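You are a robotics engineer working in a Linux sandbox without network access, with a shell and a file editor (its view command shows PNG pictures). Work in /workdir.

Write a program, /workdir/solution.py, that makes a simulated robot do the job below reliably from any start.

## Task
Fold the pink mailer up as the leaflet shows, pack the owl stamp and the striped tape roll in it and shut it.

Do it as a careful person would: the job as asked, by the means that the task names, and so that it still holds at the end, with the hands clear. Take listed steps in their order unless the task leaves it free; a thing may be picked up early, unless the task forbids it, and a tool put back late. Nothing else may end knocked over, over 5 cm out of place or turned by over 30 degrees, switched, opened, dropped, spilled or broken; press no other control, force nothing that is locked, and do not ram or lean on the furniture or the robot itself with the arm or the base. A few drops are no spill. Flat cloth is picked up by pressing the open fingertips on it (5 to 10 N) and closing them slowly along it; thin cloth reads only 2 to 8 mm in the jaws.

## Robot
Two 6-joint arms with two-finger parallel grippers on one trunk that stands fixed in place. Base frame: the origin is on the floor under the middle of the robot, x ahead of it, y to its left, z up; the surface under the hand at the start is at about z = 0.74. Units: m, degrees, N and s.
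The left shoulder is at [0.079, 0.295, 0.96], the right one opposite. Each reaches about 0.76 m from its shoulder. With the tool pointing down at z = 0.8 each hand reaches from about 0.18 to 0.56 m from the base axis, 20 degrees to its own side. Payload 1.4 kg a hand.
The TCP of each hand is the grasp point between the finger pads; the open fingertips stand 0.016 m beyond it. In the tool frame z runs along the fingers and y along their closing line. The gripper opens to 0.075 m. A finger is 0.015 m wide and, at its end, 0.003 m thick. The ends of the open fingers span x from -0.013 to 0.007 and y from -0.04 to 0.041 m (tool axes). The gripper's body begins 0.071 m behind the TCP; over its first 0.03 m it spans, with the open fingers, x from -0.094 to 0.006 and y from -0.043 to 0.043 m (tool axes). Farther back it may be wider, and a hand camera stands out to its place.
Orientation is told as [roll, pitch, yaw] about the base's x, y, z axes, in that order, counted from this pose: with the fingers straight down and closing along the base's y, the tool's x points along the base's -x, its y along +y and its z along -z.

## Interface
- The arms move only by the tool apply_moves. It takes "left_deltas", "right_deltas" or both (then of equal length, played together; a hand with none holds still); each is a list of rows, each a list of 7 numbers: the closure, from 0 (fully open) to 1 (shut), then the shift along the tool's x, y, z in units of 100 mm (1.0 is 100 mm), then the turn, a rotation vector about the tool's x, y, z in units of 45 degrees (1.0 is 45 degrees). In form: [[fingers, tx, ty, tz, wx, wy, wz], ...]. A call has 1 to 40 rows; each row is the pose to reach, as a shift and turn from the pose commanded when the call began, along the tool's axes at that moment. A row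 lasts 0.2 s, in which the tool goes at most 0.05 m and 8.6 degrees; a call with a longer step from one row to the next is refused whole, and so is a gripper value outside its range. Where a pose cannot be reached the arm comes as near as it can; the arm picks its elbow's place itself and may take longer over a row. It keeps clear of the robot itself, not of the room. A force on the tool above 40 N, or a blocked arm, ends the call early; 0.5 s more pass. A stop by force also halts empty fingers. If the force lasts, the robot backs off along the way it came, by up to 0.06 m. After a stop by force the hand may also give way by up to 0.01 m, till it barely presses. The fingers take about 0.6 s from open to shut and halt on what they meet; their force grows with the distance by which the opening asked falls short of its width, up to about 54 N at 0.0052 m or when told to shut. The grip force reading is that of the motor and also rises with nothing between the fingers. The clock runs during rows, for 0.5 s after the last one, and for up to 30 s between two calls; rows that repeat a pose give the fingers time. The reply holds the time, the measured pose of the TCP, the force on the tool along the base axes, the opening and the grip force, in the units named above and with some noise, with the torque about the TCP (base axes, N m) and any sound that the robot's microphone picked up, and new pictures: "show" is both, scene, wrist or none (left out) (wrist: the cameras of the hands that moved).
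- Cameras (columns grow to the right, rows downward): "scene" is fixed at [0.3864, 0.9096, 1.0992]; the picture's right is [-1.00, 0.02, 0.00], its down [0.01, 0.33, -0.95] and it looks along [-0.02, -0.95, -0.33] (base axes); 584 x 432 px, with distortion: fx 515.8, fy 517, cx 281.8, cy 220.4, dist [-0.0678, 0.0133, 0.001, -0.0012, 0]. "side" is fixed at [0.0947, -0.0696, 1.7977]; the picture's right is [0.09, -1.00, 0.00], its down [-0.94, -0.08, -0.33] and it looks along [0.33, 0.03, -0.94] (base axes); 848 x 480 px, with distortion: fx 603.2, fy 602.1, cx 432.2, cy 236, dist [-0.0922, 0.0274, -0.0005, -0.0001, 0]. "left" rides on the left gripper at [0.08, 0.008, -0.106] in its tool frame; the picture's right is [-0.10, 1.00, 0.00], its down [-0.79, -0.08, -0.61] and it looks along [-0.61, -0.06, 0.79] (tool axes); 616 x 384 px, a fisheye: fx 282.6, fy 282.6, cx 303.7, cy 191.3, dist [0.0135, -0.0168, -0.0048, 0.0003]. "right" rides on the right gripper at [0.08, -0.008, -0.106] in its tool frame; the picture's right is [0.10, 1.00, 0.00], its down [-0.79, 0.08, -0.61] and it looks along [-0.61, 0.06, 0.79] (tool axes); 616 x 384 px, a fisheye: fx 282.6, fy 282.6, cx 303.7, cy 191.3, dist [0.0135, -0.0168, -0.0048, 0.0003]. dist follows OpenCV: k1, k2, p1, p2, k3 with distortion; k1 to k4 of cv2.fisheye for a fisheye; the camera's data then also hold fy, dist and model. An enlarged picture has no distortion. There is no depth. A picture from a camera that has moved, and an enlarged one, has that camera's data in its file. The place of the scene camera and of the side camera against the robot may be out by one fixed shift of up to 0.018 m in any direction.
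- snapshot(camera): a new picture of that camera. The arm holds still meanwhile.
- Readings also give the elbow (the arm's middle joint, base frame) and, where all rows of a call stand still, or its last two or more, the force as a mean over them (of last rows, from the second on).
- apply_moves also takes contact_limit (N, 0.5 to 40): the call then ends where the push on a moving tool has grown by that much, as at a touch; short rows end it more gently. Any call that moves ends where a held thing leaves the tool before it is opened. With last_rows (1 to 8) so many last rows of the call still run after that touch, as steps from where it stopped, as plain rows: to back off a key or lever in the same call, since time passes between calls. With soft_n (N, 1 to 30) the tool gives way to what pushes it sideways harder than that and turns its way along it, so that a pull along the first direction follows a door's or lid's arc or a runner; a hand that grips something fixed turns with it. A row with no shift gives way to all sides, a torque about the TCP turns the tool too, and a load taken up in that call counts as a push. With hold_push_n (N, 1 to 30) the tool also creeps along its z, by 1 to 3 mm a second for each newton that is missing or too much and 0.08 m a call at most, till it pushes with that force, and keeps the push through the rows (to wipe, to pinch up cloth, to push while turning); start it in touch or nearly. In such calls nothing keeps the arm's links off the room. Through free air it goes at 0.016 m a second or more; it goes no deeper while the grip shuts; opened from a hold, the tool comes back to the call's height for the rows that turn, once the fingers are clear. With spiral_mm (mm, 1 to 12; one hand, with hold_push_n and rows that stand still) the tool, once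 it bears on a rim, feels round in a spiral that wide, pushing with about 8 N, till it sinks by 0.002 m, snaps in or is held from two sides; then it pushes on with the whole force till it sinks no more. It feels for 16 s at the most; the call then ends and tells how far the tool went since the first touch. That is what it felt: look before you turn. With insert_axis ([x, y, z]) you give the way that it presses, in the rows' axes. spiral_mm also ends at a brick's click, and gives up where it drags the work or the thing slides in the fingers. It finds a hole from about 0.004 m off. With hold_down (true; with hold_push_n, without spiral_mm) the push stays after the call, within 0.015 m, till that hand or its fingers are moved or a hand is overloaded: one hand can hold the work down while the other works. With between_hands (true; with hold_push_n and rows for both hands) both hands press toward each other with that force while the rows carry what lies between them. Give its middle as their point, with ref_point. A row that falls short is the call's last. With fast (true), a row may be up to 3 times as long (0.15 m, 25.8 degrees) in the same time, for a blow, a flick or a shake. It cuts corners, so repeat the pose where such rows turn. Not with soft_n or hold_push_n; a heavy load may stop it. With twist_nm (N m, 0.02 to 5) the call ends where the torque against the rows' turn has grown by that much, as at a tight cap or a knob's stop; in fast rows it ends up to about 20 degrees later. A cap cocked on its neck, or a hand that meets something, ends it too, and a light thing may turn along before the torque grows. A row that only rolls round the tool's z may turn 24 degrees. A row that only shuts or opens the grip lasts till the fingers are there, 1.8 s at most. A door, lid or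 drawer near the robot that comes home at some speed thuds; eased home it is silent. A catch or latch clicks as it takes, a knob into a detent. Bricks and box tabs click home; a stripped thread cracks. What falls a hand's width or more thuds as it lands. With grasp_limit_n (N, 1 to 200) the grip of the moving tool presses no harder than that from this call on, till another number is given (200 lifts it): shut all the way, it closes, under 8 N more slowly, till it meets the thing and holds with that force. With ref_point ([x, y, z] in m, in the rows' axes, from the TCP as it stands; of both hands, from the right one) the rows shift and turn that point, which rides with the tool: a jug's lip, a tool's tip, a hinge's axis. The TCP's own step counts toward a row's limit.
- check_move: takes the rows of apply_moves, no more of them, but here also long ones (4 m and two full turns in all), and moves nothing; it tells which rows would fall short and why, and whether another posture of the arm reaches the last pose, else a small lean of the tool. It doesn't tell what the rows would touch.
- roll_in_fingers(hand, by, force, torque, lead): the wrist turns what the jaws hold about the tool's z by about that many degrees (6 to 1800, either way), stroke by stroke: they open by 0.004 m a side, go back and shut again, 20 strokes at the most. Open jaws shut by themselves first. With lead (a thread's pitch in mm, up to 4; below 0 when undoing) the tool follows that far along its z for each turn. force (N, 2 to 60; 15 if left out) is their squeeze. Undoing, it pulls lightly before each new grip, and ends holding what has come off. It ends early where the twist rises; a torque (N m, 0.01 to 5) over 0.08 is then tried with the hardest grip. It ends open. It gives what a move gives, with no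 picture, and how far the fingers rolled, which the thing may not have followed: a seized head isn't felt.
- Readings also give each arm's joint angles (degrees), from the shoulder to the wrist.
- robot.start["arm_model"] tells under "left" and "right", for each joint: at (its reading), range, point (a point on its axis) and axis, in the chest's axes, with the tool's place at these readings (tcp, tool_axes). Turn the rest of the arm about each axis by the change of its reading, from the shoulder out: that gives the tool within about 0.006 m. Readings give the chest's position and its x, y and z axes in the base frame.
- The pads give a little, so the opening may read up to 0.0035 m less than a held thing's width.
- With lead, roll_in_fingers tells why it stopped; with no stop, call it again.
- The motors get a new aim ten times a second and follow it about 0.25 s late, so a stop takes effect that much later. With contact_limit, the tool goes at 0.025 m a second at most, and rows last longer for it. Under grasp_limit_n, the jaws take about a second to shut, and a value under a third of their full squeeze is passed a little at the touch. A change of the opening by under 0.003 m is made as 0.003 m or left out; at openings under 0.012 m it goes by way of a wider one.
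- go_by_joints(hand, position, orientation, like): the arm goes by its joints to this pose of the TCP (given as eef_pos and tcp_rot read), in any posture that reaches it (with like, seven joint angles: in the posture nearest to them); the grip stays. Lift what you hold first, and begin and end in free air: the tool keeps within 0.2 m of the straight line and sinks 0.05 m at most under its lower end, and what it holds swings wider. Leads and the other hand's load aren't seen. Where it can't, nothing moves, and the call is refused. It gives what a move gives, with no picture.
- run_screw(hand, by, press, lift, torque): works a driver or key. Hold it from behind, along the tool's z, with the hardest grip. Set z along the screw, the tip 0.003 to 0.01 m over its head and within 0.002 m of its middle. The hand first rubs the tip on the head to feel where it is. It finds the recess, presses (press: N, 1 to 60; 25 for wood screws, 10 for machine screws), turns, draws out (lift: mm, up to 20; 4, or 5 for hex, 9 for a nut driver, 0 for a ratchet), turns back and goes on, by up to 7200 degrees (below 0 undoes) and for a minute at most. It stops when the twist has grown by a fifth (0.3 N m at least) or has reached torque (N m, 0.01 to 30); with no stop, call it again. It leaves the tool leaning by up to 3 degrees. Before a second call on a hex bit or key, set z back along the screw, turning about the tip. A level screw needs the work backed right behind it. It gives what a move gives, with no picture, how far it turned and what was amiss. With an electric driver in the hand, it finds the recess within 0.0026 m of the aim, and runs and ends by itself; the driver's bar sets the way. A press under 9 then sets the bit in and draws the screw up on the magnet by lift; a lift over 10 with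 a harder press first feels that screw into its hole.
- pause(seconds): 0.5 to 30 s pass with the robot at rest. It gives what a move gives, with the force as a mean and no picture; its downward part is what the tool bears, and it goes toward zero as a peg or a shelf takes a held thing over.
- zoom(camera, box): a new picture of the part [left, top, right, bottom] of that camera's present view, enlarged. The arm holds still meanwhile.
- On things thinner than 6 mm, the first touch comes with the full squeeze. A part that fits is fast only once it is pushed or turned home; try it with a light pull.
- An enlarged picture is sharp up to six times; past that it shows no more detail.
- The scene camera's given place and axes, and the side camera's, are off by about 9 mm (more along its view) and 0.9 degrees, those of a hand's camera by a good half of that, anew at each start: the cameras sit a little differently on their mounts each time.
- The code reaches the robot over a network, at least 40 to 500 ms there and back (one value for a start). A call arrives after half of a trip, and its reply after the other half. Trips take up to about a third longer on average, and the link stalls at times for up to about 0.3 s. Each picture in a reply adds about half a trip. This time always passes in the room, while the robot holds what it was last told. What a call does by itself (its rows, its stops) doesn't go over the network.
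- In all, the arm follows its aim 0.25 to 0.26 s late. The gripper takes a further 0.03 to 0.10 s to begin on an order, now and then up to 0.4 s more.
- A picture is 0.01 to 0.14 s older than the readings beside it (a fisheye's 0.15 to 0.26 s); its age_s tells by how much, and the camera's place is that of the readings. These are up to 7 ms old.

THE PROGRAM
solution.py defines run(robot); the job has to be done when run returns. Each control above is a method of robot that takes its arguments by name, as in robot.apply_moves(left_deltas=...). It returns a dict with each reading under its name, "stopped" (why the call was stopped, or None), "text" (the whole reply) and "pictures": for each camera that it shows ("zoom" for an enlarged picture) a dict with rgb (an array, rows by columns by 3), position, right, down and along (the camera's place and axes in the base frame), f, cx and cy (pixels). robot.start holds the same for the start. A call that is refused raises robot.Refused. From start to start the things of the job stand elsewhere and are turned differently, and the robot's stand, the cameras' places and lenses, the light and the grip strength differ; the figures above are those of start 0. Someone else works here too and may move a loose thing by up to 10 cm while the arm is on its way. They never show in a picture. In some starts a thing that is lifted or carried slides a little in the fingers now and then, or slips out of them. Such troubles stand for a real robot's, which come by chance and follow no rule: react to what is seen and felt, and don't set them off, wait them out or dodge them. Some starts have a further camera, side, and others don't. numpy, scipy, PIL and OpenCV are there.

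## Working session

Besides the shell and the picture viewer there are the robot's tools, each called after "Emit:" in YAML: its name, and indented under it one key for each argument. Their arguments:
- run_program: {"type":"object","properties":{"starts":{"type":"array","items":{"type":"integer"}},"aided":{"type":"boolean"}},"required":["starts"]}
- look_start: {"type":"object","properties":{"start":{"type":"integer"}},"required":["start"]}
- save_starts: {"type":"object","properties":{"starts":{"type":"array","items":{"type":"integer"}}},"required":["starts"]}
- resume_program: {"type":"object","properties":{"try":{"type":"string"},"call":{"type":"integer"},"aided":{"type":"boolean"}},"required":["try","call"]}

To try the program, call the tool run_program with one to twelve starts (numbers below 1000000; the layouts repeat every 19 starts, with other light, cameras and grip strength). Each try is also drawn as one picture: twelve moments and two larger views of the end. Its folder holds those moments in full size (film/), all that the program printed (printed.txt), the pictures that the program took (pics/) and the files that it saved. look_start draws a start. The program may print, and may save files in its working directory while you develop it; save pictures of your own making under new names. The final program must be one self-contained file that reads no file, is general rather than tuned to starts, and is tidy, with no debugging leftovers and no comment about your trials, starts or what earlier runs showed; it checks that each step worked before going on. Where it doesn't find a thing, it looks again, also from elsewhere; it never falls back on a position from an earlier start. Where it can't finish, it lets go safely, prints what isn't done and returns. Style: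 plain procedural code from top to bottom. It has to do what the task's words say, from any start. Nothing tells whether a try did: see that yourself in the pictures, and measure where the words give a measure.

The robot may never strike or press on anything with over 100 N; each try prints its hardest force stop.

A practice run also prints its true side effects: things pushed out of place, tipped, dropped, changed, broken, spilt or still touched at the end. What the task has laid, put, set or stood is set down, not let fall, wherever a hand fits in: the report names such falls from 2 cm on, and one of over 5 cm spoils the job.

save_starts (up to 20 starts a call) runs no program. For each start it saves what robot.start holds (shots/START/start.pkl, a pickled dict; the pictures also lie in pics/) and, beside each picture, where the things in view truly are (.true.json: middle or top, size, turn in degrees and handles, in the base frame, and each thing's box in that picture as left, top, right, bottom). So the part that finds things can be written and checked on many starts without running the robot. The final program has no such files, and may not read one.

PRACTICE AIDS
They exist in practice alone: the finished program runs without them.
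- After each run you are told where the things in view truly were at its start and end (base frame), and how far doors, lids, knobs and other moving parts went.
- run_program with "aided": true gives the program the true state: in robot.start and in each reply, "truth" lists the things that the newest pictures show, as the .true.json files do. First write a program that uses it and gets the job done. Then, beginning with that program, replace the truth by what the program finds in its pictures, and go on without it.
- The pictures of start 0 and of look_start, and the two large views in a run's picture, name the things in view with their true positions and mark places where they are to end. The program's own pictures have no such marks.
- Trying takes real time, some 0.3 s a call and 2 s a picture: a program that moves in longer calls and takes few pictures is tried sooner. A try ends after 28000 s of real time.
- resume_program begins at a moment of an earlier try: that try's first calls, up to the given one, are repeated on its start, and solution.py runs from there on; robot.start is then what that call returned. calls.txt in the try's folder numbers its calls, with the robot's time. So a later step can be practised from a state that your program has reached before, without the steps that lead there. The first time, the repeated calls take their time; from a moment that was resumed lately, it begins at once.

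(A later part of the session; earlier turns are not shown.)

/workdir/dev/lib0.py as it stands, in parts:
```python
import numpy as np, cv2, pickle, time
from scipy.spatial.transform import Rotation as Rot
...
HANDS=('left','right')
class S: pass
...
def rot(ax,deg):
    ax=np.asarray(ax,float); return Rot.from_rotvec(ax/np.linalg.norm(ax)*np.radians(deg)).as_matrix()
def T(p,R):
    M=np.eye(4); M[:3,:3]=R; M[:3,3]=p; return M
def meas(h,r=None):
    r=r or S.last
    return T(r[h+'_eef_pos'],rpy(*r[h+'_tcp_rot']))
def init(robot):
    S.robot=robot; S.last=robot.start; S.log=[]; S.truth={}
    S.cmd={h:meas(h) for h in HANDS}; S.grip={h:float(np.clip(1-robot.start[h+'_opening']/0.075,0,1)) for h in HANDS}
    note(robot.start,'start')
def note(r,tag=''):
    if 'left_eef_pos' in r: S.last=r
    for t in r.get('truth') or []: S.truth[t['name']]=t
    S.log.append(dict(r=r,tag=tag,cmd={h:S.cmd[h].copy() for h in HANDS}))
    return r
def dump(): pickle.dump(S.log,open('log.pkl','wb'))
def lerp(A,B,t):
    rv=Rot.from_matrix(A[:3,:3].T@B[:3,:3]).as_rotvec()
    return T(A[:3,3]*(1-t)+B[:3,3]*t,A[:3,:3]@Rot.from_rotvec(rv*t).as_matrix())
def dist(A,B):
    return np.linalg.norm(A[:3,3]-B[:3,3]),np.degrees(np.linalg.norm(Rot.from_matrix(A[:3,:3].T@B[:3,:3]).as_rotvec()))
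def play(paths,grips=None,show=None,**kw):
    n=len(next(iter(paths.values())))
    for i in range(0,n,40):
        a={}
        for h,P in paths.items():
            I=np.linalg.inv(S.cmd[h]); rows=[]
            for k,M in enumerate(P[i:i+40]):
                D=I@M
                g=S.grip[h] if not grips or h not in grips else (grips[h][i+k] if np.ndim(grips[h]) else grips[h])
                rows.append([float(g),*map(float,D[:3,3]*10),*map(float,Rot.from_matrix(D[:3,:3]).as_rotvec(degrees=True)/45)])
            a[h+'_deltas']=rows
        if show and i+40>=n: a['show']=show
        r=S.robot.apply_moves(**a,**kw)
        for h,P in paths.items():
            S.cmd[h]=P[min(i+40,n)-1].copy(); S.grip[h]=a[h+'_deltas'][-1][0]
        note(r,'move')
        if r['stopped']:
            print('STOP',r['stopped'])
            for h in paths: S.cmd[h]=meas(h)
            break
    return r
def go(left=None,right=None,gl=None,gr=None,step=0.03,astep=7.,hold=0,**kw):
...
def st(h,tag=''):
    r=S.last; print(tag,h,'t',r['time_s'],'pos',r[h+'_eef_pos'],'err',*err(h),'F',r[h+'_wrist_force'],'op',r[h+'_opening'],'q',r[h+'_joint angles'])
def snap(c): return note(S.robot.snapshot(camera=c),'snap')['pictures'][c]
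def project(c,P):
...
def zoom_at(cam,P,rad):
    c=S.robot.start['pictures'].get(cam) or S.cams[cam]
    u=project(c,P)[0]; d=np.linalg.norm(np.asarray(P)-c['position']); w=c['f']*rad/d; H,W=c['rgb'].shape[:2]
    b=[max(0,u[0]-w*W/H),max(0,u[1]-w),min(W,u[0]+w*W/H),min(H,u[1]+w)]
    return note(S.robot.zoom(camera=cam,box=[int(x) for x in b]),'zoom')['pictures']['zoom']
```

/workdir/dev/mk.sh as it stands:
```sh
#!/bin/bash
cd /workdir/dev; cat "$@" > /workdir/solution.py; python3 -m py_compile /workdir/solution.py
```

```bash
cd /workdir; ls runs/003_start8 runs/003_start8/pics | tr '\n' ' '; head -c 1500 runs/003_start8/printed.txt | tail -c 1300; cat > dev/mont.py <<'E'
import cv2,numpy as np,sys,glob
def mont(files,out,cols=3,w=640):
    ims=[]
    for f in files:
        im=cv2.imread(f) if isinstance(f,str) else f
        im=cv2.resize(im,(w,int(w*im.shape[0]/im.shape[1])),interpolation=cv2.INTER_AREA if im.shape[1]>w else cv2.INTER_CUBIC).copy()
        if isinstance(f,str): cv2.putText(im,f.split('/')[-1][:-4],(4,16),0,0.5,(0,255,255),1)
        ims.append(im)
    rows=[]
    for i in range(0,len(ims),cols):
        r=ims[i:i+cols]; H=max(x.shape[0] for x in r)
        r=[np.pad(x,((0,H-x.shape[0]),(0,0),(0,0))) for x in r]
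        r+=[np.zeros_like(r[0])]*(cols-len(r)); rows.append(np.hstack(r))
    cv2.imwrite(out,np.vstack(rows))
if __name__=='__main__':
    fs=[]
    for a in sys.argv[3:]: fs+=sorted(glob.glob(a))
    mont(fs,'/workdir/m.png',int(sys.argv[1]),int(sys.argv[2]))
E
python3 dev/mont.py 3 584 'runs/003_start8/pics/01*zoom.png' 'runs/003_start8/pics/02*zoom.png'
```

```text
runs/003_start8: calls.txt film film.png log.pkl pics printed.txt solution.py  runs/003_start8/pics: 000_left.json 000_left.png 000_right.json 000_right.png 000_scene.json 000_scene.png 000_side.json 000_side.png 002_zoom.json 002_zoom.png 003_zoom.json 003_zoom.png 004_zoom.json 004_zoom.png 006_zoom.json 006_zoom.png 007_zoom.json 007_zoom.png 008_zoom.json 008_zoom.png 009_zoom.json 009_zoom.png 010_left.json 010_left.png 011_zoom.json 011_zoom.png 013_left.json 013_left.png 014_zoom.json 014_zoom.png 015_left.json 015_left.png 017_zoom.json 017_zoom.png 018_left.json 018_left.png 019_zoom.json 019_zoom.png 021_left.json 021_left.png 022_zoom.json 022_zoom.png 023_left.json 023_left.png 025_zoom.json 025_zoom.png .1] [ 0.8  0.6 -0. ] F [-2.0, -1.6, -1.5] op 0.075 q [-40.0, 7.1, 0.0, 92.4, 80.6, 91.0, -40.0]
 right t 4.0 pos [0.2996, -0.4005, 0.9994] err [-0.4 -0.5 -0.6] [-0.1 -0.1  0.1] F [-2.4, 0.4, -1.4] op 0.075 q [-19.5, 6.3, 0.0, 93.5, 80.1, 90.1, -19.6]
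time_s: 4.0
left_eef_pos: [0.2468, 0.4975, 1.0011]
left_tcp_rot: [0.8, 0.6, 0.0]
left_wrist_force: [-2.0, -1.6, -1.5]
left_mean force: [-3.08, -2.93, -2.76]
left_moment: [0.1, 0.07, 0.03]
left_opening: 0.075
left_grasp_force: 0.0
left_joint angles: [-40.0, 7.1, 0.0, 92.4, 80.6, 91.0, -40.0]
left_elbow: [0.1, 0.3338, 1.2219]
right_eef_pos: [0.2996, -0.4005, 0.9994]
right_tcp_rot: [-0.1, -0.1, 0.1]
right_wrist_force: [-2.4, 0.4, -1.4]
right_mean force: [-2.53, -0.99, -1.59]
right_moment: [-0.01, -0.05, 0.03]
right_opening: 0.075
right_grasp_force: 0.1
right_joint angles: [-19.5, 6.3, 0.0, 93.5, 80.1, 90.1, -19.6]
right_elbow: [0.106, -0.316, 1.222]
left joints allow a turn about the tool's z of: [80.0, -170.0]
right joints allow a turn about the tool's z of: [140.0, -100.0]
chest position: [0.0, 0.0001, 0.9599]
chest axes: [[1.0, 0.0, 0.0], [0.0, 1.0, 0.0], [0.0, 0.0, 1.0]]
['pink mailer', 'owl stamp', 'pink mailer inside', 'striped tape roll', 'pink mailer left inner wall', 'order tray', 'pink mailer left wall top', 'pink mailer left 
```

View /workdir/m.png

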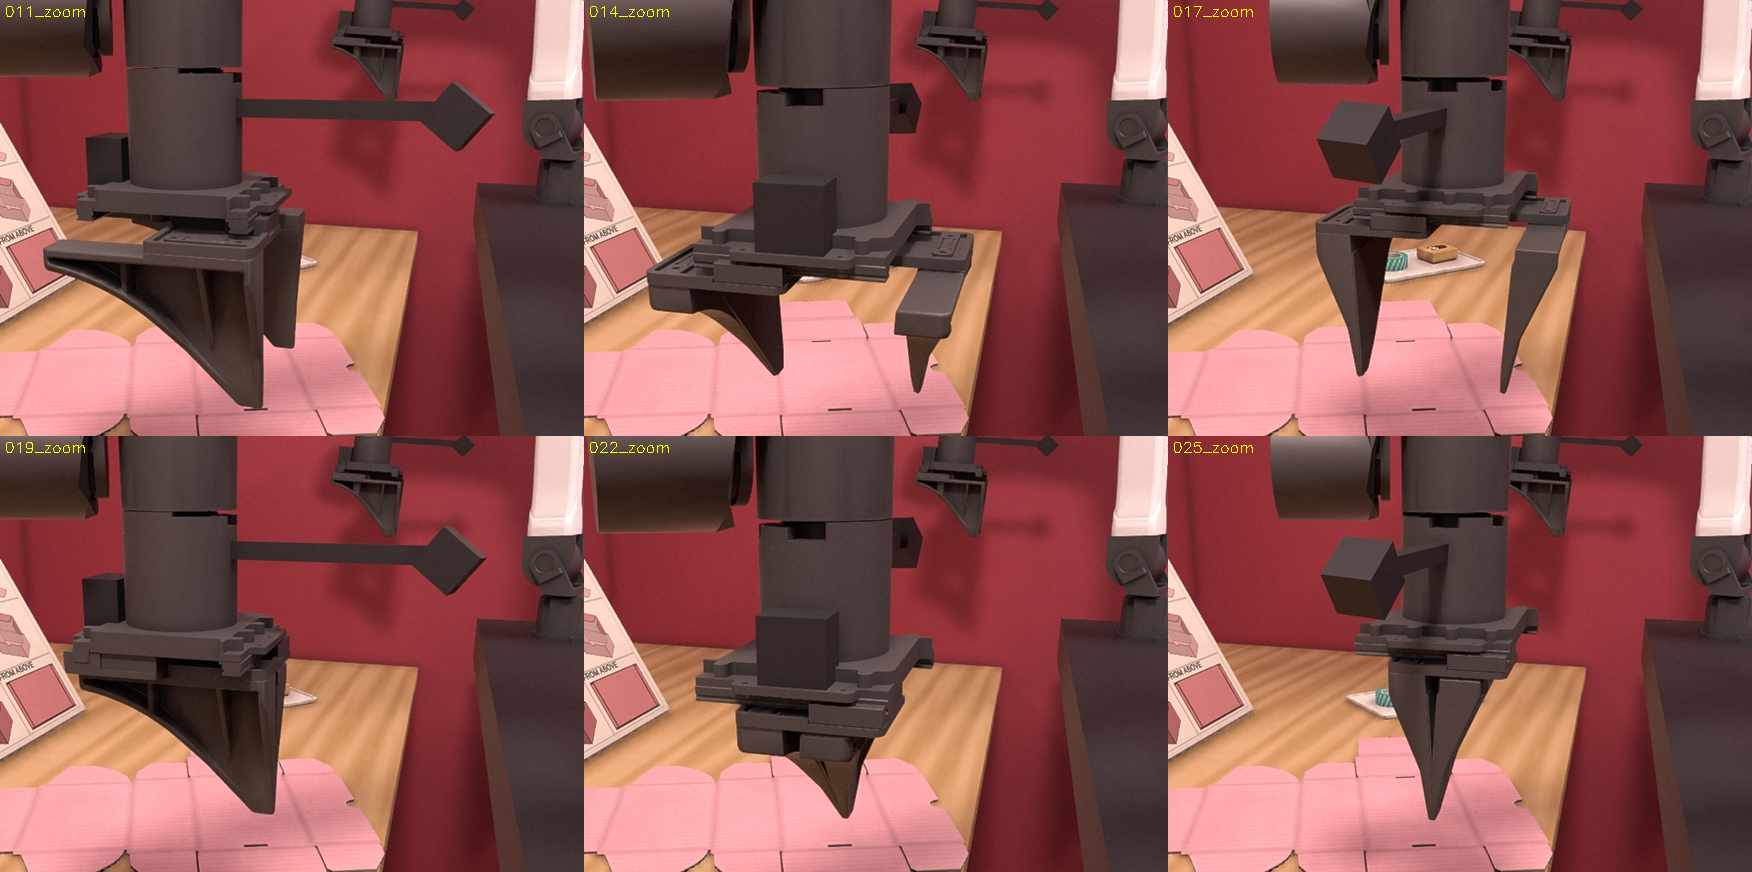

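```bash
cd /workdir/dev; cat > t1.py <<'E'
from lib0 import *
L=pickle.load(open('../runs/003_start8/log.pkl','rb'))
Z=[l['r']['pictures']['zoom'] for l in L if l['tag']=='zoom']
c=np.array([0.391,0.113,0.743]); y=np.radians(-68.2); u=np.array([np.cos(y),np.sin(y),0]); v=np.array([-u[1],u[0],0])
res=0.0003
U,V=np.meshgrid(np.arange(-0.25,0.25,res),np.arange(0.31,-0.15,-res))
P=c+U.reshape(-1,1)*u+V.reshape(-1,1)*v
out=None
for z in Z[:7]:
    q=project(z,P).astype(np.float32).reshape(*U.shape,2)
    im=cv2.remap(z['rgb'],q[...,0],q[...,1],cv2.INTER_CUBIC)
    H,W=z['rgb'].shape[:2]; m=(q[...,0]>2)&(q[...,0]<W-3)&(q[...,1]>2)&(q[...,1]<H-3)
    if out is None: out=im
    else: out[m]=im[m]
cv2.imwrite('blank_raw.png',out[:,:,::-1])
out=np.clip((out.astype(float)-40)*1.35,0,255).astype(np.uint8)
for a in np.arange(-0.24,0.25,0.02):
    x=int((a+0.25)/res); cv2.line(out,(x,0),(x,14),(0,0,0),1); cv2.putText(out,str(int(round(a*1000))),(x-14,28),0,0.45,(0,0,0),1)
for a in np.arange(-0.14,0.31,0.02):
    x=int((0.31-a)/res); cv2.line(out,(0,x),(14,x),(0,0,0),1); cv2.putText(out,str(int(round(a*1000))),(16,x+4),0,0.45,(0,0,0),1)
cv2.imwrite('../m.png',out[:,:,::-1])
tr={}
for l in L:
    for t in l['r'].get('truth') or []: tr[t['name']]=t
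f=lambda p:np.round([(np.array(p)-c)@u*1000,(np.array(p)-c)@v*1000],1)
for n,t in tr.items():
    if 'pivot' in t: print(n,'c',f(t['centre']),'piv',f(t['pivot']),[f(h) for h in t.get('handles',[])],t['shut_open'])
E
python3 t1.py
```

```text
pink mailer front wall c [  0.2 -83. ] piv [ -0.2 -51.6] [] [90.0, 0.0]
pink mailer left front ear c [-106.8  -81.2] piv [-85.  -83.4] [array([-124.6,  -77.3])] [90.0, 0.0]
pink mailer right front ear c [107.3 -81.7] piv [ 85.1 -83.6] [array([125., -78.])] [90.0, 0.0]
pink mailer left outer wall c [-119.4    0.4] piv [-88.    0.7] [] [90.0, 0.0]
pink mailer left wall top c [-154.9    0.6] piv [-150.8   -0. ] [] [90.0, 0.0]
pink mailer right outer wall c [120.3  -0.7] piv [89.3 -0.2] [] [90.0, 0.0]
pink mailer left inner wall c [-188.1    0.9] piv [-158.     0.7] [array([-211.9,    0.7])] [90.0, 0.0]
pink mailer back wall c [ 0.7 82.6] piv [ 0.2 51.6] [] [90.0, 0.0]
pink mailer right wall top c [154.9  -0.6] piv [151.7  -0.4] [] [90.0, 0.0]
pink mailer left back ear c [-107.3   81.7] piv [-83.8  84.1] [array([-123.7,   78.5])] [90.0, 0.0]
pink mailer right inner wall c [189.4  -0.4] piv [158.   -0.7] [array([212.8,  -1.1])] [90.0, 0.0]
pink mailer right back ear c [108.1  81.7] piv [86. 83.] [array([124.6,  77.3])] [90.0, 0.0]
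pink mailer left lid wing c [-99.  164.5] piv [-76.  162.9] [array([-121.8,  174.7])] [90.0, 0.0]
pink mailer lid c [  1.1 164.3] piv [  0.7 114.9] [] [90.0, 0.0]
pink mailer tuck flap c [  0.9 242. ] piv [  1.5 213.7] [array([  1.5, 262.2])] [90.0, 0.0]
```

View /workdir/m.png

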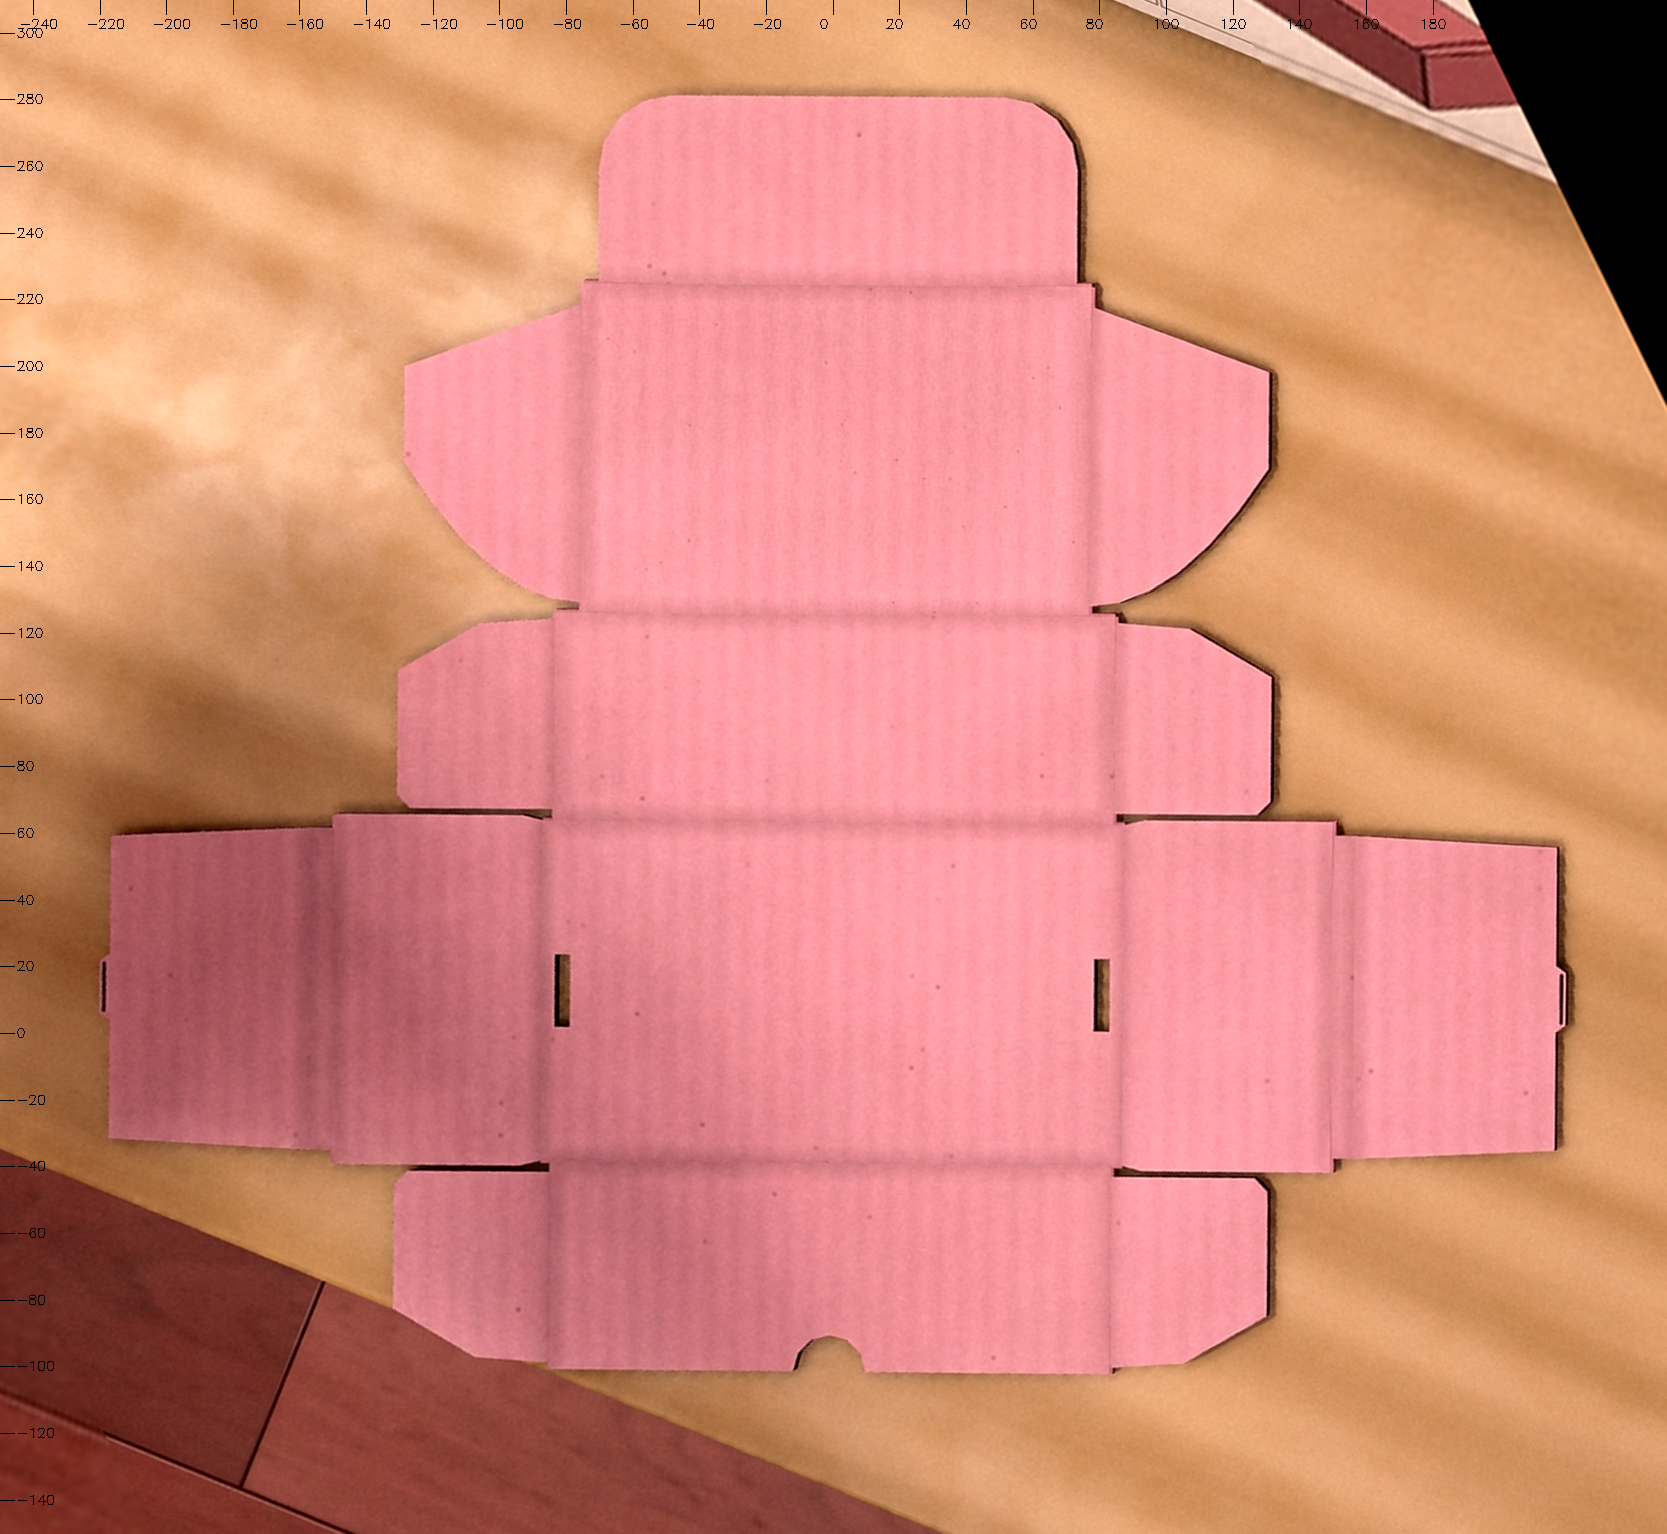

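```bash
cd /workdir/dev; cat > t2.py <<'E'
from lib0 import *
L=pickle.load(open('../runs/003_start8/log.pkl','rb'))
idx=[i for i,l in enumerate(L) if l['tag']=='zoom'][7:]
outs=[]
for k,ax,off in ((3,0,0.0),(5,1,0.0),(2,1,0.0)):
    z=L[idx[k]]['r']['pictures']['zoom']; M=meas('left',L[idx[k]-1]['r'])
    res=0.0004
    A,Zz=np.meshgrid(np.arange(-0.13,0.11,res) if ax==0 else np.arange(-0.08,0.08,res),np.arange(-0.18,0.04,res))
    P=np.zeros((A.size,3)); P[:,ax]=A.ravel(); P[:,2]=Zz.ravel()
    q=project(z,P@M[:3,:3].T+M[:3,3]).astype(np.float32).reshape(*A.shape,2)
    im=cv2.remap(z['rgb'],q[...,0],q[...,1],cv2.INTER_CUBIC); im=(255*(im/255.)**0.6).astype(np.uint8)
    for a in np.arange(-0.12,0.11,0.02):
        x=int((a-A[0,0])/res); cv2.line(im,(x,0),(x,600),(255,255,0),1) ; cv2.putText(im,str(int(round(a*1000))),(x+2,12),0,0.4,(255,255,255),1)
    for a in np.arange(-0.16,0.04,0.02):
        x=int((a+0.18)/res); cv2.line(im,(0,x),(700,x),(255,255,0),1) ; cv2.putText(im,str(int(round(a*1000))),(2,x-2),0,0.4,(255,255,255),1)
    outs.append(im)
cv2.imwrite('../m.png',np.hstack(outs)[:,:,::-1])
E
python3 t2.py; cd ..; cp m.png m0.png; python3 dev/mont.py 2 800 runs/003_start8/pics/010_left.png runs/003_start8/pics/018_left.png
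```

```text
(no output)
```

View /workdir/m0.png

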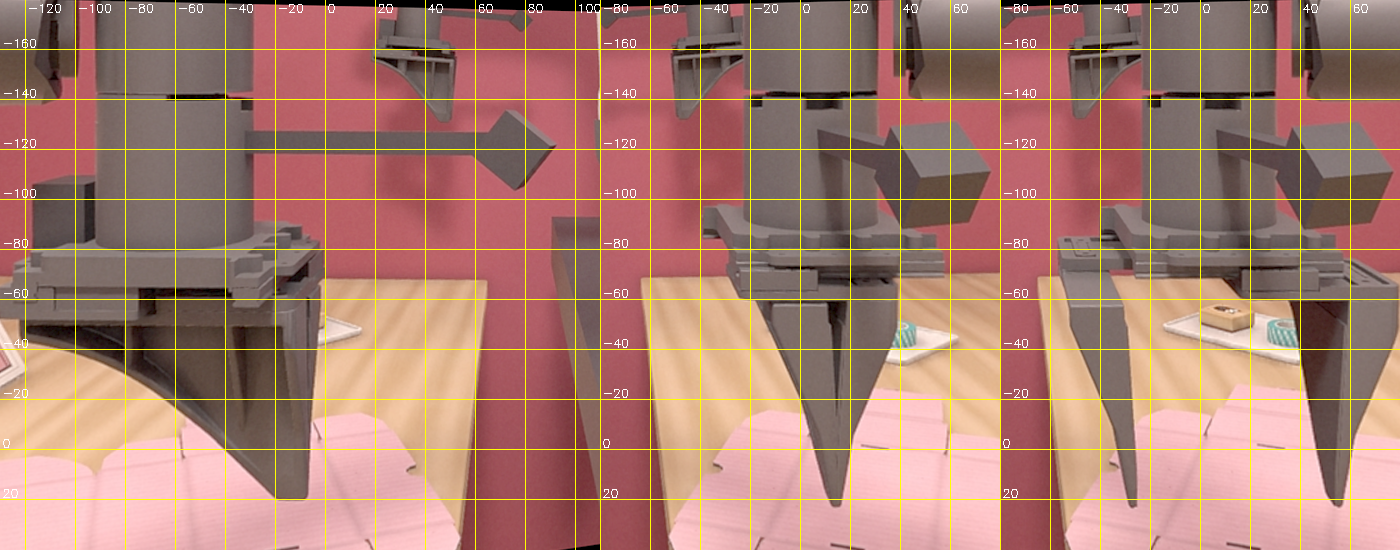

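View /workdir/m.png

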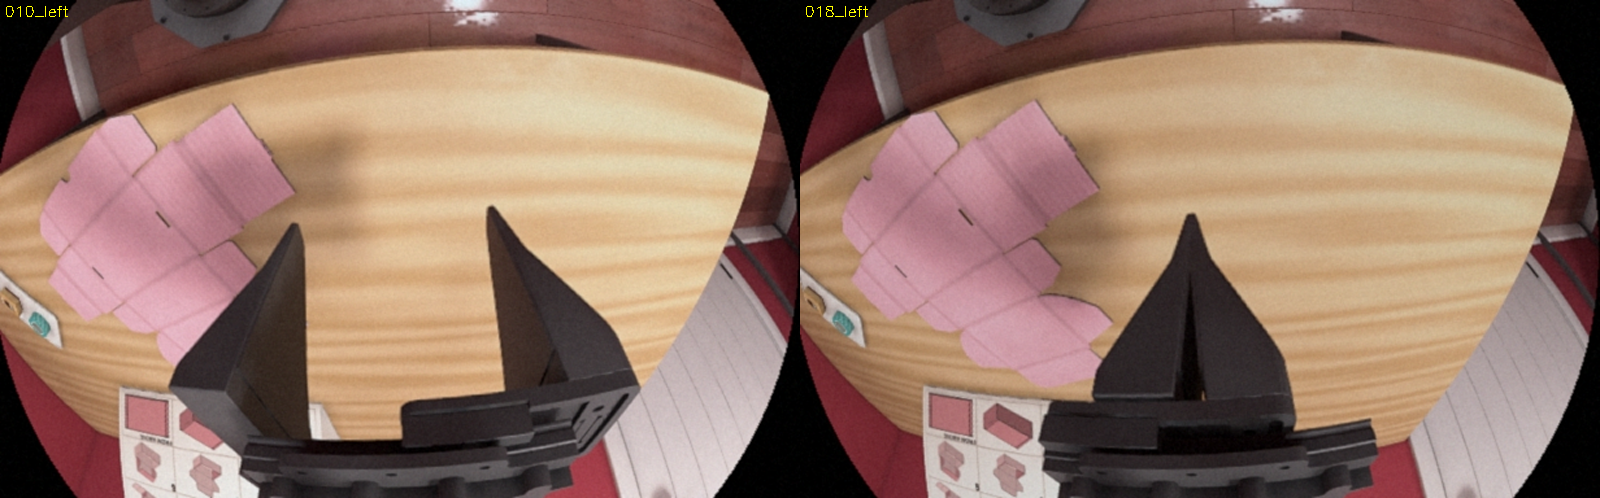

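```bash
cd /workdir/dev; cat > kin0.py <<'E'
JI=[0,1,3,4,5,6]
def setup_kin(start):
    S.arm={}
    for h in HANDS:
        m=start['arm_model'][h]; c=np.array(start['chest position'])
        ax=np.array(m['axis'])[JI]; ax/=np.linalg.norm(ax,axis=1)[:,None]
        R=Rot.from_matrix(np.array(m['tool_axes']).T).as_matrix()
        S.arm[h]=dict(at=np.array(m['at'])[JI],ax=ax,pt=np.array(m['point'])[JI]+c,rng=np.array(m['range'])[JI],tool=T(np.array(m['tcp'])+c,R))
def fk(h,q,full=False):
    a=S.arm[h]; M=np.eye(4); ax=[]; pt=[]
    for i in range(6):
        ax.append(M[:3,:3]@a['ax'][i]); pt.append(M[:3,:3]@a['pt'][i]+M[:3,3])
        R=cv2.Rodrigues(a['ax'][i]*np.radians(q[i]-a['at'][i]))[0]
        M=M@T(a['pt'][i]-R@a['pt'][i],R)
    M=M@a['tool']
    return (M,np.array(ax),np.array(pt)) if full else M
def ik(h,G,q0=None,it=40):
    a=S.arm[h]; q=np.array(a['at'] if q0 is None else q0,float)
    for _ in range(it):
        M,ax,pt=fk(h,q,True)
        e=np.r_[G[:3,3]-M[:3,3],0.2*cv2.Rodrigues(G[:3,:3]@M[:3,:3].T)[0].ravel()]
        if np.abs(e).max()<1e-4: break
        J=np.vstack([np.cross(ax,M[:3,3]-pt).T,0.2*ax.T])
        d=np.degrees(np.linalg.solve(J.T@J+1e-4*np.eye(6),J.T@e)); d*=min(1,25/np.abs(d).max())
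        q=np.clip(q+d,a['rng'][:,0],a['rng'][:,1])
    return q,np.linalg.norm(e)
def joints(h): return np.array(S.last[h+'_joint angles'])[JI]
def frame(z,x):
    z=np.array(z,float); z/=np.linalg.norm(z); x=np.array(x,float); x-=z*(x@z); x/=np.linalg.norm(x)
    return np.c_[x,np.cross(z,x),z]
def tip(p,R,off=(0,0,0.016)):
    return T(np.array(p)-R@np.array(off),R)
def box_truth():
    t=S.truth['pink mailer']; return T([t['centre'][0],t['centre'][1],0.74],rot([0,0,1],t['yaw']))
def angs(*keys):
    return {n[12:]:t['now'] for n,t in S.truth.items() if 'now' in t and (abs(t['now'])>0.5)}
def ts(tag=''):
    t=S.truth['pink mailer']; print(tag,'t',S.last['time_s'],t['centre'],t['yaw'],t['tilt'],angs())
E
cat > t3.py <<'E'
exec(open('lib0.py').read()+open('kin0.py').read())
st0=pickle.load(open('../shots/8/start.pkl','rb')); setup_kin(st0)
B=T([0.391,0.113,0.74],rot([0,0,1],-68))
for name,h,p,z,x in [('hold','right',(0.03,0,0.003),(0,0,-1),(0,-1,0)),('hold','right',(0.03,0,0.003),(-.4,0,-1),(0,-1,0)),('hold','right',(0.03,0,0.003),(-.4,0,-1),(1,0,0)),('hold','right',(0.0,0,0.003),(-.6,0,-1),(-1,0,0)),('hold','right',(0.0,0,0.003),(-.6,0,-1),(1,0,0)),
  ('lift','left',(-.23,0,0),(0,0,-1),(1,0,0)),('lift','left',(-.23,0,0),(0,0,-1),(0,-1,0)),('lift','left',(-.23,0,0),(0.4,0,-1),(0,-1,0)),('lift','left',(-.23,0,0),(0.3,0,-1),(1,0,0)),('lift','left',(-.23,0,0),(0.3,0,-1),(-1,0,0))]:
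    q,e=ik(h,B@tip(p,frame(z,x))); print(name,h,z,x,q.round(),round(e,4))
E
python3 t3.py
```

```text
hold right (0, 0, -1) (0, -1, 0) [46. 91.  2. 86. 90. 24.] 0.0197
hold right (-0.4, 0, -1) (0, -1, 0) [40. 74. 40. 59. 69. 19.] 0.0001
hold right (-0.4, 0, -1) (1, 0, 0) [ 46.  62.  60.  48.  70. -65.] 0.0
hold right (-0.6, 0, -1) (-1, 0, 0) [ 37.  62.  74.  35.  60. 108.] 0.0
hold right (-0.6, 0, -1) (1, 0, 0) [ 46.  61.  64.  41.  62. -63.] 0.0
lift left (0, 0, -1) (1, 0, 0) [-16.  19. 143.  18.  90.  96.] 0.0
lift left (0, 0, -1) (0, -1, 0) [ -8.  26. 130.  24.  90.  14.] 0.0001
lift left (0.4, 0, -1) (0, -1, 0) [-22.  28. 133.  20.  68.  -0.] 0.0
lift left (0.3, 0, -1) (1, 0, 0) [-29.  24. 143.  15.  73.  83.] 0.0
lift left (0.3, 0, -1) (-1, 0, 0) [ -8.  18. 143.  16.  74. -76.] 0.0
```

```bash
cd /workdir/dev; cat > ex0.py <<'E'
def look(tag='',P=None,rad=0.2,cams=('side',)):
    for c in cams: zoom_at(c,S.B[:3,3]+[0,0,0.03] if P is None else P,rad)
    ts(tag)
def touch(h,G,depth=0.025,lim=6):
    r=go(**{h:T(G[:3,3]-[0,0,depth],G[:3,:3])},step=0.004,contact_limit=lim); st(h,'touch')
    return r
def settle(h,G,n=2):
    for _ in range(n):
        C=S.cmd[h].copy(); C[:3,3]+=G[:3,3]-meas(h)[:3,3]; go(**{h:C},hold=1)
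def hold(h,n=8):
    R=S.cmd[h][:3,:3]
    r=go(**{h:S.cmd[h]},hold=6,hold_push_n=n,hold_down=True,insert_axis=[float(x) for x in R.T@[0,0,-1]]); st(h,'hold'); S.cmd[h]=meas(h)
    print([l for l in r['text'].split('\n') if ':' not in l[:22]])
E
cat > e2.py <<'E'
def run(robot):
    init(robot); setup_kin(robot.start); B=S.B=box_truth()
    Rr=frame((-.45,0,-1),(1,0,0)); Rl=frame((0,.45,-1),(1,0,0))
    go(left=B@tip((-.04,-.135,.08),Rl),right=B@tip((.04,0,.15),Rr),gl=1,gr=1)
    go(left=B@tip((-.04,-.135,.02),Rl),right=B@tip((.04,0,.02),Rr),hold=2); st('left'); st('right')
    touch('right',S.cmd['right'],0.035)
    go(right=S.cmd['right'],hold=2); st('right','same')
    hold('right')
    look('held',cams=('side','scene'))
    Rl=frame((.0,.45,-1),(1,0,0))
    go(left=B@tip((.0,-.130,.02),Rl))
    go(left=B@tip((.03,-.130,.02),Rl))
    touch('left',S.cmd['left'],0.035)
    go(left=S.cmd['left'],hold=2,show='wrist'); st('left','same')
    z0=(np.linalg.inv(B)@meas('left')@[0,0,0.016,1])[2]; print('z0',z0)
    look('down',cams=('scene',))
    go(left=B@tip((.03,-.109,z0),Rl),step=0.004,hold=1,show='wrist'); st('left','edge')
    look('edge',cams=('scene',))
    def arc(a0,a1,r): return [B@tip((.03,-.0516-r*np.cos(np.radians(a)),z0+r*np.sin(np.radians(a))),Rl) for a in np.linspace(a0,a1,int(abs(a1-a0)/4)+1)]
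    for a in (20,45):
        go(left=arc(0 if a==20 else 20,a,0.057),hold=1); st('left',f'arc{a}')
        look('arc',cams=('scene',))
    go(left=arc(45,45,0.08),step=0.01,hold=1); look('released',cams=('scene',))
    robot.pause(seconds=10); look('later',cams=('scene',))
    dump()
E
./mk.sh lib0.py kin0.py ex0.py e2.py
```

```text
(no output)
```

Emit:
run_program:
  starts: [15]
  aided: true

```text
start 15: the program ran to its end; ended at 39 s after 22 calls; force stops 0; side effects: none; picture: runs/004_start15/film.png
truly, at the start (base frame, m): pink mailer middle [0.494, 0.222, 0.741], turned -68.0 degrees; owl stamp middle [0.476, -0.126, 0.753], turned -59.0 degrees; pink mailer inside top [0.498, 0.223, 0.743], turned -68.0 degrees; striped tape roll middle [0.55, -0.089, 0.753], turned 116.0 degrees; pink mailer left front ear middle [0.377, 0.29, 0.741], turned to -0.0 degrees (shut 90.0, open 0.0); pink mailer front wall middle [0.417, 0.19, 0.741], turned to 0.0 degrees (shut 90.0, open 0.0); pink mailer left outer wall middle [0.448, 0.333, 0.741], turned to -0.0 degrees (shut 90.0, open 0.0); pink mailer left wall top middle [0.435, 0.365, 0.741], turned to -0.0 degrees (shut 90.0, open 0.0); pink mailer left inner wall middle [0.422, 0.396, 0.741], turned to -0.0 degrees (shut 90.0, open 0.0); pink mailer right front ear middle [0.46, 0.091, 0.741], turned to -0.0 degrees (shut 90.0, open 0.0); pink mailer left back ear middle [0.528, 0.352, 0.741], turned to 0.0 degrees (shut 90.0, open 0.0); pink mailer back wall middle [0.571, 0.253, 0.741], turned to -0.0 degrees (shut 90.0, open 0.0); pink mailer right outer wall middle [0.54, 0.111, 0.741], turned to -0.0 degrees (shut 90.0, open 0.0); pink mailer right wall top middle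 [0.553, 0.079, 0.741], turned to -0.0 degrees (shut 90.0, open 0.0); pink mailer right back ear middle [0.61, 0.153, 0.741], turned to 0.0 degrees (shut 90.0, open 0.0); pink mailer left lid wing middle [0.607, 0.377, 0.741], turned to 0.0 degrees (shut 90.0, open 0.0)
truly, at the end (base frame, m): pink mailer middle [0.494, 0.222, 0.741], turned -68.0 degrees; owl stamp middle [0.476, -0.126, 0.753], turned -59.0 degrees; pink mailer inside top [0.498, 0.223, 0.743], turned -68.0 degrees; striped tape roll middle [0.55, -0.089, 0.753], turned 116.0 degrees; pink mailer right front ear middle [0.46, 0.091, 0.741], turned to -0.0 degrees (shut 90.0, open 0.0); pink mailer front wall middle [0.417, 0.19, 0.741], turned to 0.0 degrees (shut 90.0, open 0.0); pink mailer right outer wall middle [0.54, 0.111, 0.741], turned to -0.0 degrees (shut 90.0, open 0.0); pink mailer right wall top middle [0.553, 0.079, 0.741], turned to -0.0 degrees (shut 90.0, open 0.0); pink mailer left front ear middle [0.377, 0.29, 0.741], turned to -0.0 degrees (shut 90.0, open 0.0); order tray middle [0.512, -0.108, 0.744], turned -64.0 degrees; pink mailer right inner wall middle [0.566, 0.047, 0.741], turned to -0.0 degrees (shut 90.0, open 0.0); pink mailer left outer wall middle [0.448, 0.333, 0.741], turned to -0.0 degrees (shut 90.0, open 0.0); pink mailer left wall top middle [0.435, 0.365, 0.741], turned to -0.0 degrees (shut 90.0, open 0.0); pink mailer right back ear middle [0.61, 0.153, 0.741], turned to 0.0 degrees (shut 90.0, open 0.0); pink mailer back wall middle [0.571, 0.253, 0.741], turned to -0.0 degrees (shut 90.0, open 0.0); pink mailer left inner wall middle [0.422, 0.396, 0.741], turned to -0.0 degrees (shut 90.0, open 0.0)
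truly, parts that move: pink mailer left front ear turns from 90 (shut) to 0 (open) degrees: -0 at the start, -0 to -0 on the way, -0 at the end; pink mailer front wall turns from 90 (shut) to 0 (open) degrees: 0 at the start, 0 to 0 on the way, 0 at the end; pink mailer left outer wall turns from 90 (shut) to 0 (open) degrees: -0 at the start, -0 to -0 on the way, -0 at the end; pink mailer left wall top turns from 90 (shut) to 0 (open) degrees: -0 at the start, -0 to -0 on the way, -0 at the end; pink mailer left inner wall turns from 90 (shut) to 0 (open) degrees: -0 at the start, -0 to -0 on the way, -0 at the end; pink mailer right front ear turns from 90 (shut) to 0 (open) degrees: -0 at the start, -0 to -0 on the way, -0 at the end; pink mailer left back ear turns from 90 (shut) to 0 (open) degrees: 0 at the start, 0 to 0 on the way, 0 at the end; pink mailer back wall turns from 90 (shut) to 0 (open) degrees: -0 at the start, -0 to -0 on the way, -0 at the end
 left t 4.6 pos [0.3498, 0.2336, 0.8337] err [ 2.  27.5 59.1] [  8.   10.8 -51.6] F [-0.5, -0.2, 0.2] op 0.0 q [5.6, 6.5, 0.0, 134.0, 24.6, 90.6, 64.2]
 right t 4.6 pos [0.3603, 0.0431, 0.8226] err [-151.1 -135.7   48. ] [-11.8   8.  -56.1] F [6.5, 5.8, -0.2] op 0.0 q [46.6, 46.5, 0.0, 74.7, 47.7, 82.1, -6.9]
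STOP stopped in row 3 (right hand): the force on the tool changed by as much as was asked; the commanded pose now lies on the row's line, as far along as the tool got
touch right t 5.8 pos [0.357, 0.0381, 0.8146] err [0. 0. 0.] [0. 0. 0.] F [8.0, 10.0, -1.4] op 0.0 q [46.4, 46.5, 0.0, 76.7, 46.4, 82.0, -6.9]
same right t 7.1 pos [0.3558, 0.0395, 0.8144] err [-1.2  1.4 -0.2] [-0.   0.   0.2] F [-1.6, -0.6, -0.3] op 0.0 q [46.6, 46.5, 0.0, 76.6, 46.4, 82.0, -6.8]
hold right t 9.2 pos [0.3576, 0.042, 0.7962] err [  0.6   3.9 -18.4] [ 0.9 -0.6  0.2] F [1.2, 0.2, 1.8] op 0.0 q [46.6, 47.8, 0.0, 78.7, 42.0, 81.8, -6.8]
['right_still pressing with: 8', "right joints allow a turn about the tool's z of: [130.0, -110.0]"]
held t 9.2 [0.494, 0.222, 0.741] -68.0 0 {}
touch left t 14.8 pos [0.3153, 0.1773, 0.7915] err [-63.3  34.3  51.9] [  7.6  10.9 -51.6] F [0.4, -0.1, 2.2] op 0.0 q [19.2, 10.0, 0.0, 143.0, 12.7, 93.8, 77.4]
same left t 16.1 pos [0.3152, 0.1773, 0.7915] err [-63.4  34.3  51.9] [  7.7  10.9 -51.6] F [-0.8, -0.3, 0.6] op 0.0 q [19.2, 10.0, 0.0, 143.0, 12.8, 93.8, 77.4]
z0 0.03602912013850394
down t 16.1 [0.494, 0.222, 0.741] -68.0 0 {}
edge left t 20.2 pos [0.3369, 0.1586, 0.8341] err [-61.2   7.7  43.5] [  7.4  11.3 -51.8] F [-0.1, 1.3, -0.6] op 0.0 q [21.2, 7.9, 0.0, 132.2, 26.2, 93.9, 79.2]
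edge t 20.2 [0.494, 0.222, 0.741] -68.0 0 {}
arc20 left t 22.7 pos [0.3423, 0.1525, 0.8516] err [-59.3   0.2  41.5] [  7.4  11.4 -51.9] F [0.8, 0.3, -1.5] op 0.0 q [22.0, 7.1, 0.0, 128.3, 31.0, 94.1, 79.9]
arc t 22.7 [0.494, 0.222, 0.741] -68.0 0 {}
arc45 left t 25.3 pos [0.3576, 0.1411, 0.872] err [-56.3 -16.2  41.1] [  7.4  10.7 -51.9] F [-1.3, 1.2, -0.5] op 0.0 q [22.9, 8.0, 0.0, 122.1, 35.7, 94.4, 80.9]
arc t 25.3 [0.494, 0.222, 0.741] -68.0 0 {}
released t 27.1 [0.494, 0.222, 0.741] -68.0 0 {}
later t 27.1 [0.494, 0.222, 0.741] -68.0 0 {}
```

```bash
cd /workdir/dev; cat > txt.py <<'E'
import pickle,sys,glob,re
d=sorted(glob.glob('/workdir/runs/*'))[-1] if sys.argv[1]=='last' else glob.glob('/workdir/runs/'+sys.argv[1]+'*')[0]
L=pickle.load(open(d+'/log.pkl','rb'))
for i,l in enumerate(L):
    t=[x for x in l['r']['text'].split('\n') if not re.match(r'(time_s|left_|right_|chest|(left|right) joints allow)',x) and l['tag']!='zoom']
    if t: print(i,l['r'].get('time_s'),t, l['r'].get('stopped'))
print([k for k in L[1]['r']])
E
python3 txt.py last; cd ..; python3 dev/mont.py 4 450 'runs/004_start15/film/0[0-3]*.png'
```

```text
1 2.5 ['right hand out of reach, approached as far as the arm can: row 9 (row 9: joint 4 at its end (1 is at the shoulder); short by 0.015 m and 5.0 degrees)'] None
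3 5.8 ["stopped in row 3 (right hand): the force on the tool changed by as much as was asked; the commanded pose now lies on the row's line, as far along as the tool got"] stopped in row 3 (right hand): the force on the tool changed by as much as was asked; the commanded pose now lies on the row's line, as far along as the tool got
['stopped', 'text', 'time_s', 'left_eef_pos', 'left_tcp_rot', 'left_wrist_force', 'left_moment', 'left_opening', 'left_grasp_force', 'left_joint angles', 'left_elbow', 'right_eef_pos', 'right_tcp_rot', 'right_wrist_force', 'right_moment', 'right_opening', 'right_grasp_force', 'right_joint angles', 'right_elbow', 'right hand out of reach, approached as far as the arm can', "left joints allow a turn about the tool's z of", "right joints allow a turn about the tool's z of", 'chest position', 'chest axes', 'truth', 'pictures']
```

View /workdir/m.png

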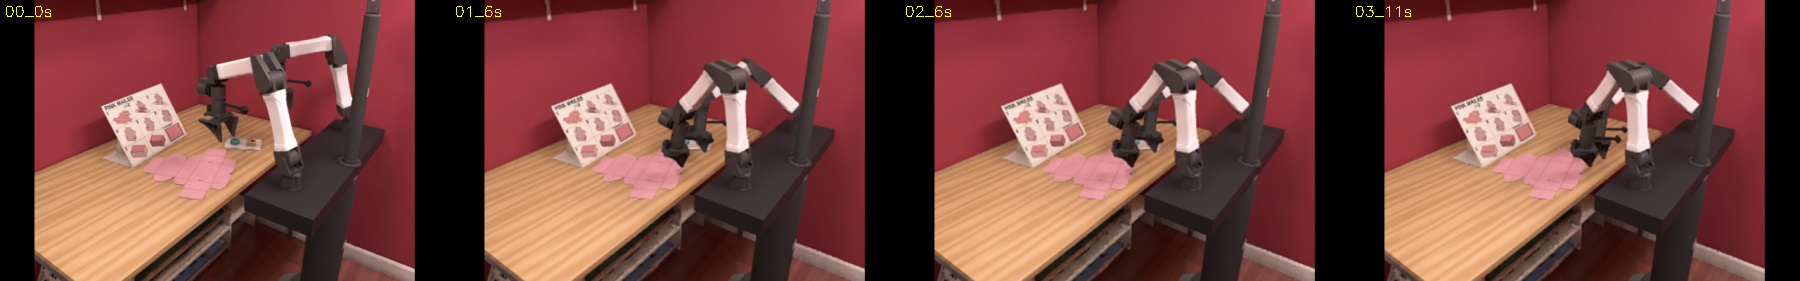

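```bash
cd /workdir/dev; python3 - <<'E'
s=open('lib0.py').read()
old=s[s.index("        for h,P in paths.items():\n            S.cmd[h]=P[min"):s.index("    return r\ndef go(")]
new='''        prev={h:S.cmd[h] for h in paths}
        for h,P in paths.items():
            S.cmd[h]=P[min(i+40,n)-1].copy(); S.grip[h]=a[h+'_deltas'][-1][0]
        note(r,'move')
        msg=[x for x in r['text'].split('\\n') if not re.match(r'(time_s|left_|right_|chest|(left|right) joints allow)',x)]
        if msg: print('   MSG',[m[:170] for m in msg])
        if r['stopped'] or 'out of reach' in r['text']:
            r['short']=True
            for h,P in paths.items():
                Q=[prev[h]]+P[i:i+40]; M=meas(h)
                C=[lerp(a_,b_,t) for a_,b_ in zip(Q,Q[1:]) for t in np.linspace(0,1,11)]
                c=min(C,key=lambda c:dist(c,M)[0]+0.001*dist(c,M)[1])
                S.cmd[h]=c if "on the row's line" in r['text'] else M
            S.log[-1]['cmd']={h:S.cmd[h].copy() for h in HANDS}
            break
'''
s=s.replace(old,new).replace("import numpy as np, cv2, pickle, time","import numpy as np, cv2, pickle, time, re")
open('lib0.py','w').write(s)
s=open('e2.py').read()
s=s.replace("Rr=frame((-.45,0,-1),(1,0,0)); Rl=frame((0,.45,-1),(1,0,0))","Rr=frame((-.6,0,-1),(0,-1,0)); Rl=frame((0,.45,-1),(-1,0,0))")
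s=s.replace("""    Rl=frame((.0,.45,-1),(1,0,0))
    go(left=B@tip((.0,-.130,.02),Rl))
    go(left=B@tip((.03,-.130,.02),Rl))
""","").replace("(.03,","(-.05,").replace("(-.04,-.135","(-.05,-.132").replace("(.04,0,.15)","(.06,0,.08)").replace("(.04,0,.02)","(.06,0,.02)")
s=s.replace("robot.pause(seconds=10)","note(robot.pause(seconds=10))")
open('e2.py','w').write(s)
E
cat > t3.py <<'E'
exec(open('lib0.py').read()+open('kin0.py').read())
st0=pickle.load(open('../shots/6/start.pkl','rb')); setup_kin(st0)
B=T([0.419,0.116,0.74],rot([0,0,1],-105))
for name,h,p,z,x in [('hold','right',(0.06,0,0.003),(-.6,0,-1),(0,-1,0)),('hold','right',(0.06,0,0.08),(-.6,0,-1),(0,-1,0)),
  ('lift','left',(-.05,-.13,0),(0,.45,-1),(-1,0,0)),('lift','left',(-.05,-.13,0),(0,.45,-1),(1,0,0))]:
    q,e=ik(h,B@tip(p,frame(z,x))); print(name,h,z,x,q.round(),round(e,4))
E
python3 t3.py; ./mk.sh lib0.py kin0.py ex0.py e2.py
```

```text
hold right (-0.6, 0, -1) (0, -1, 0) [35. 50. 95. 11. 71. 55.] 0.0001
hold right (-0.6, 0, -1) (0, -1, 0) [35. 40. 92. 23. 71. 55.] 0.0001
lift left (0, 0.45, -1) (-1, 0, 0) [ 38.  17. 158. -17.  99. -69.] 0.0
lift left (0, 0.45, -1) (1, 0, 0) [ 12.  15. 162. -21.  89.  87.] 0.0
```

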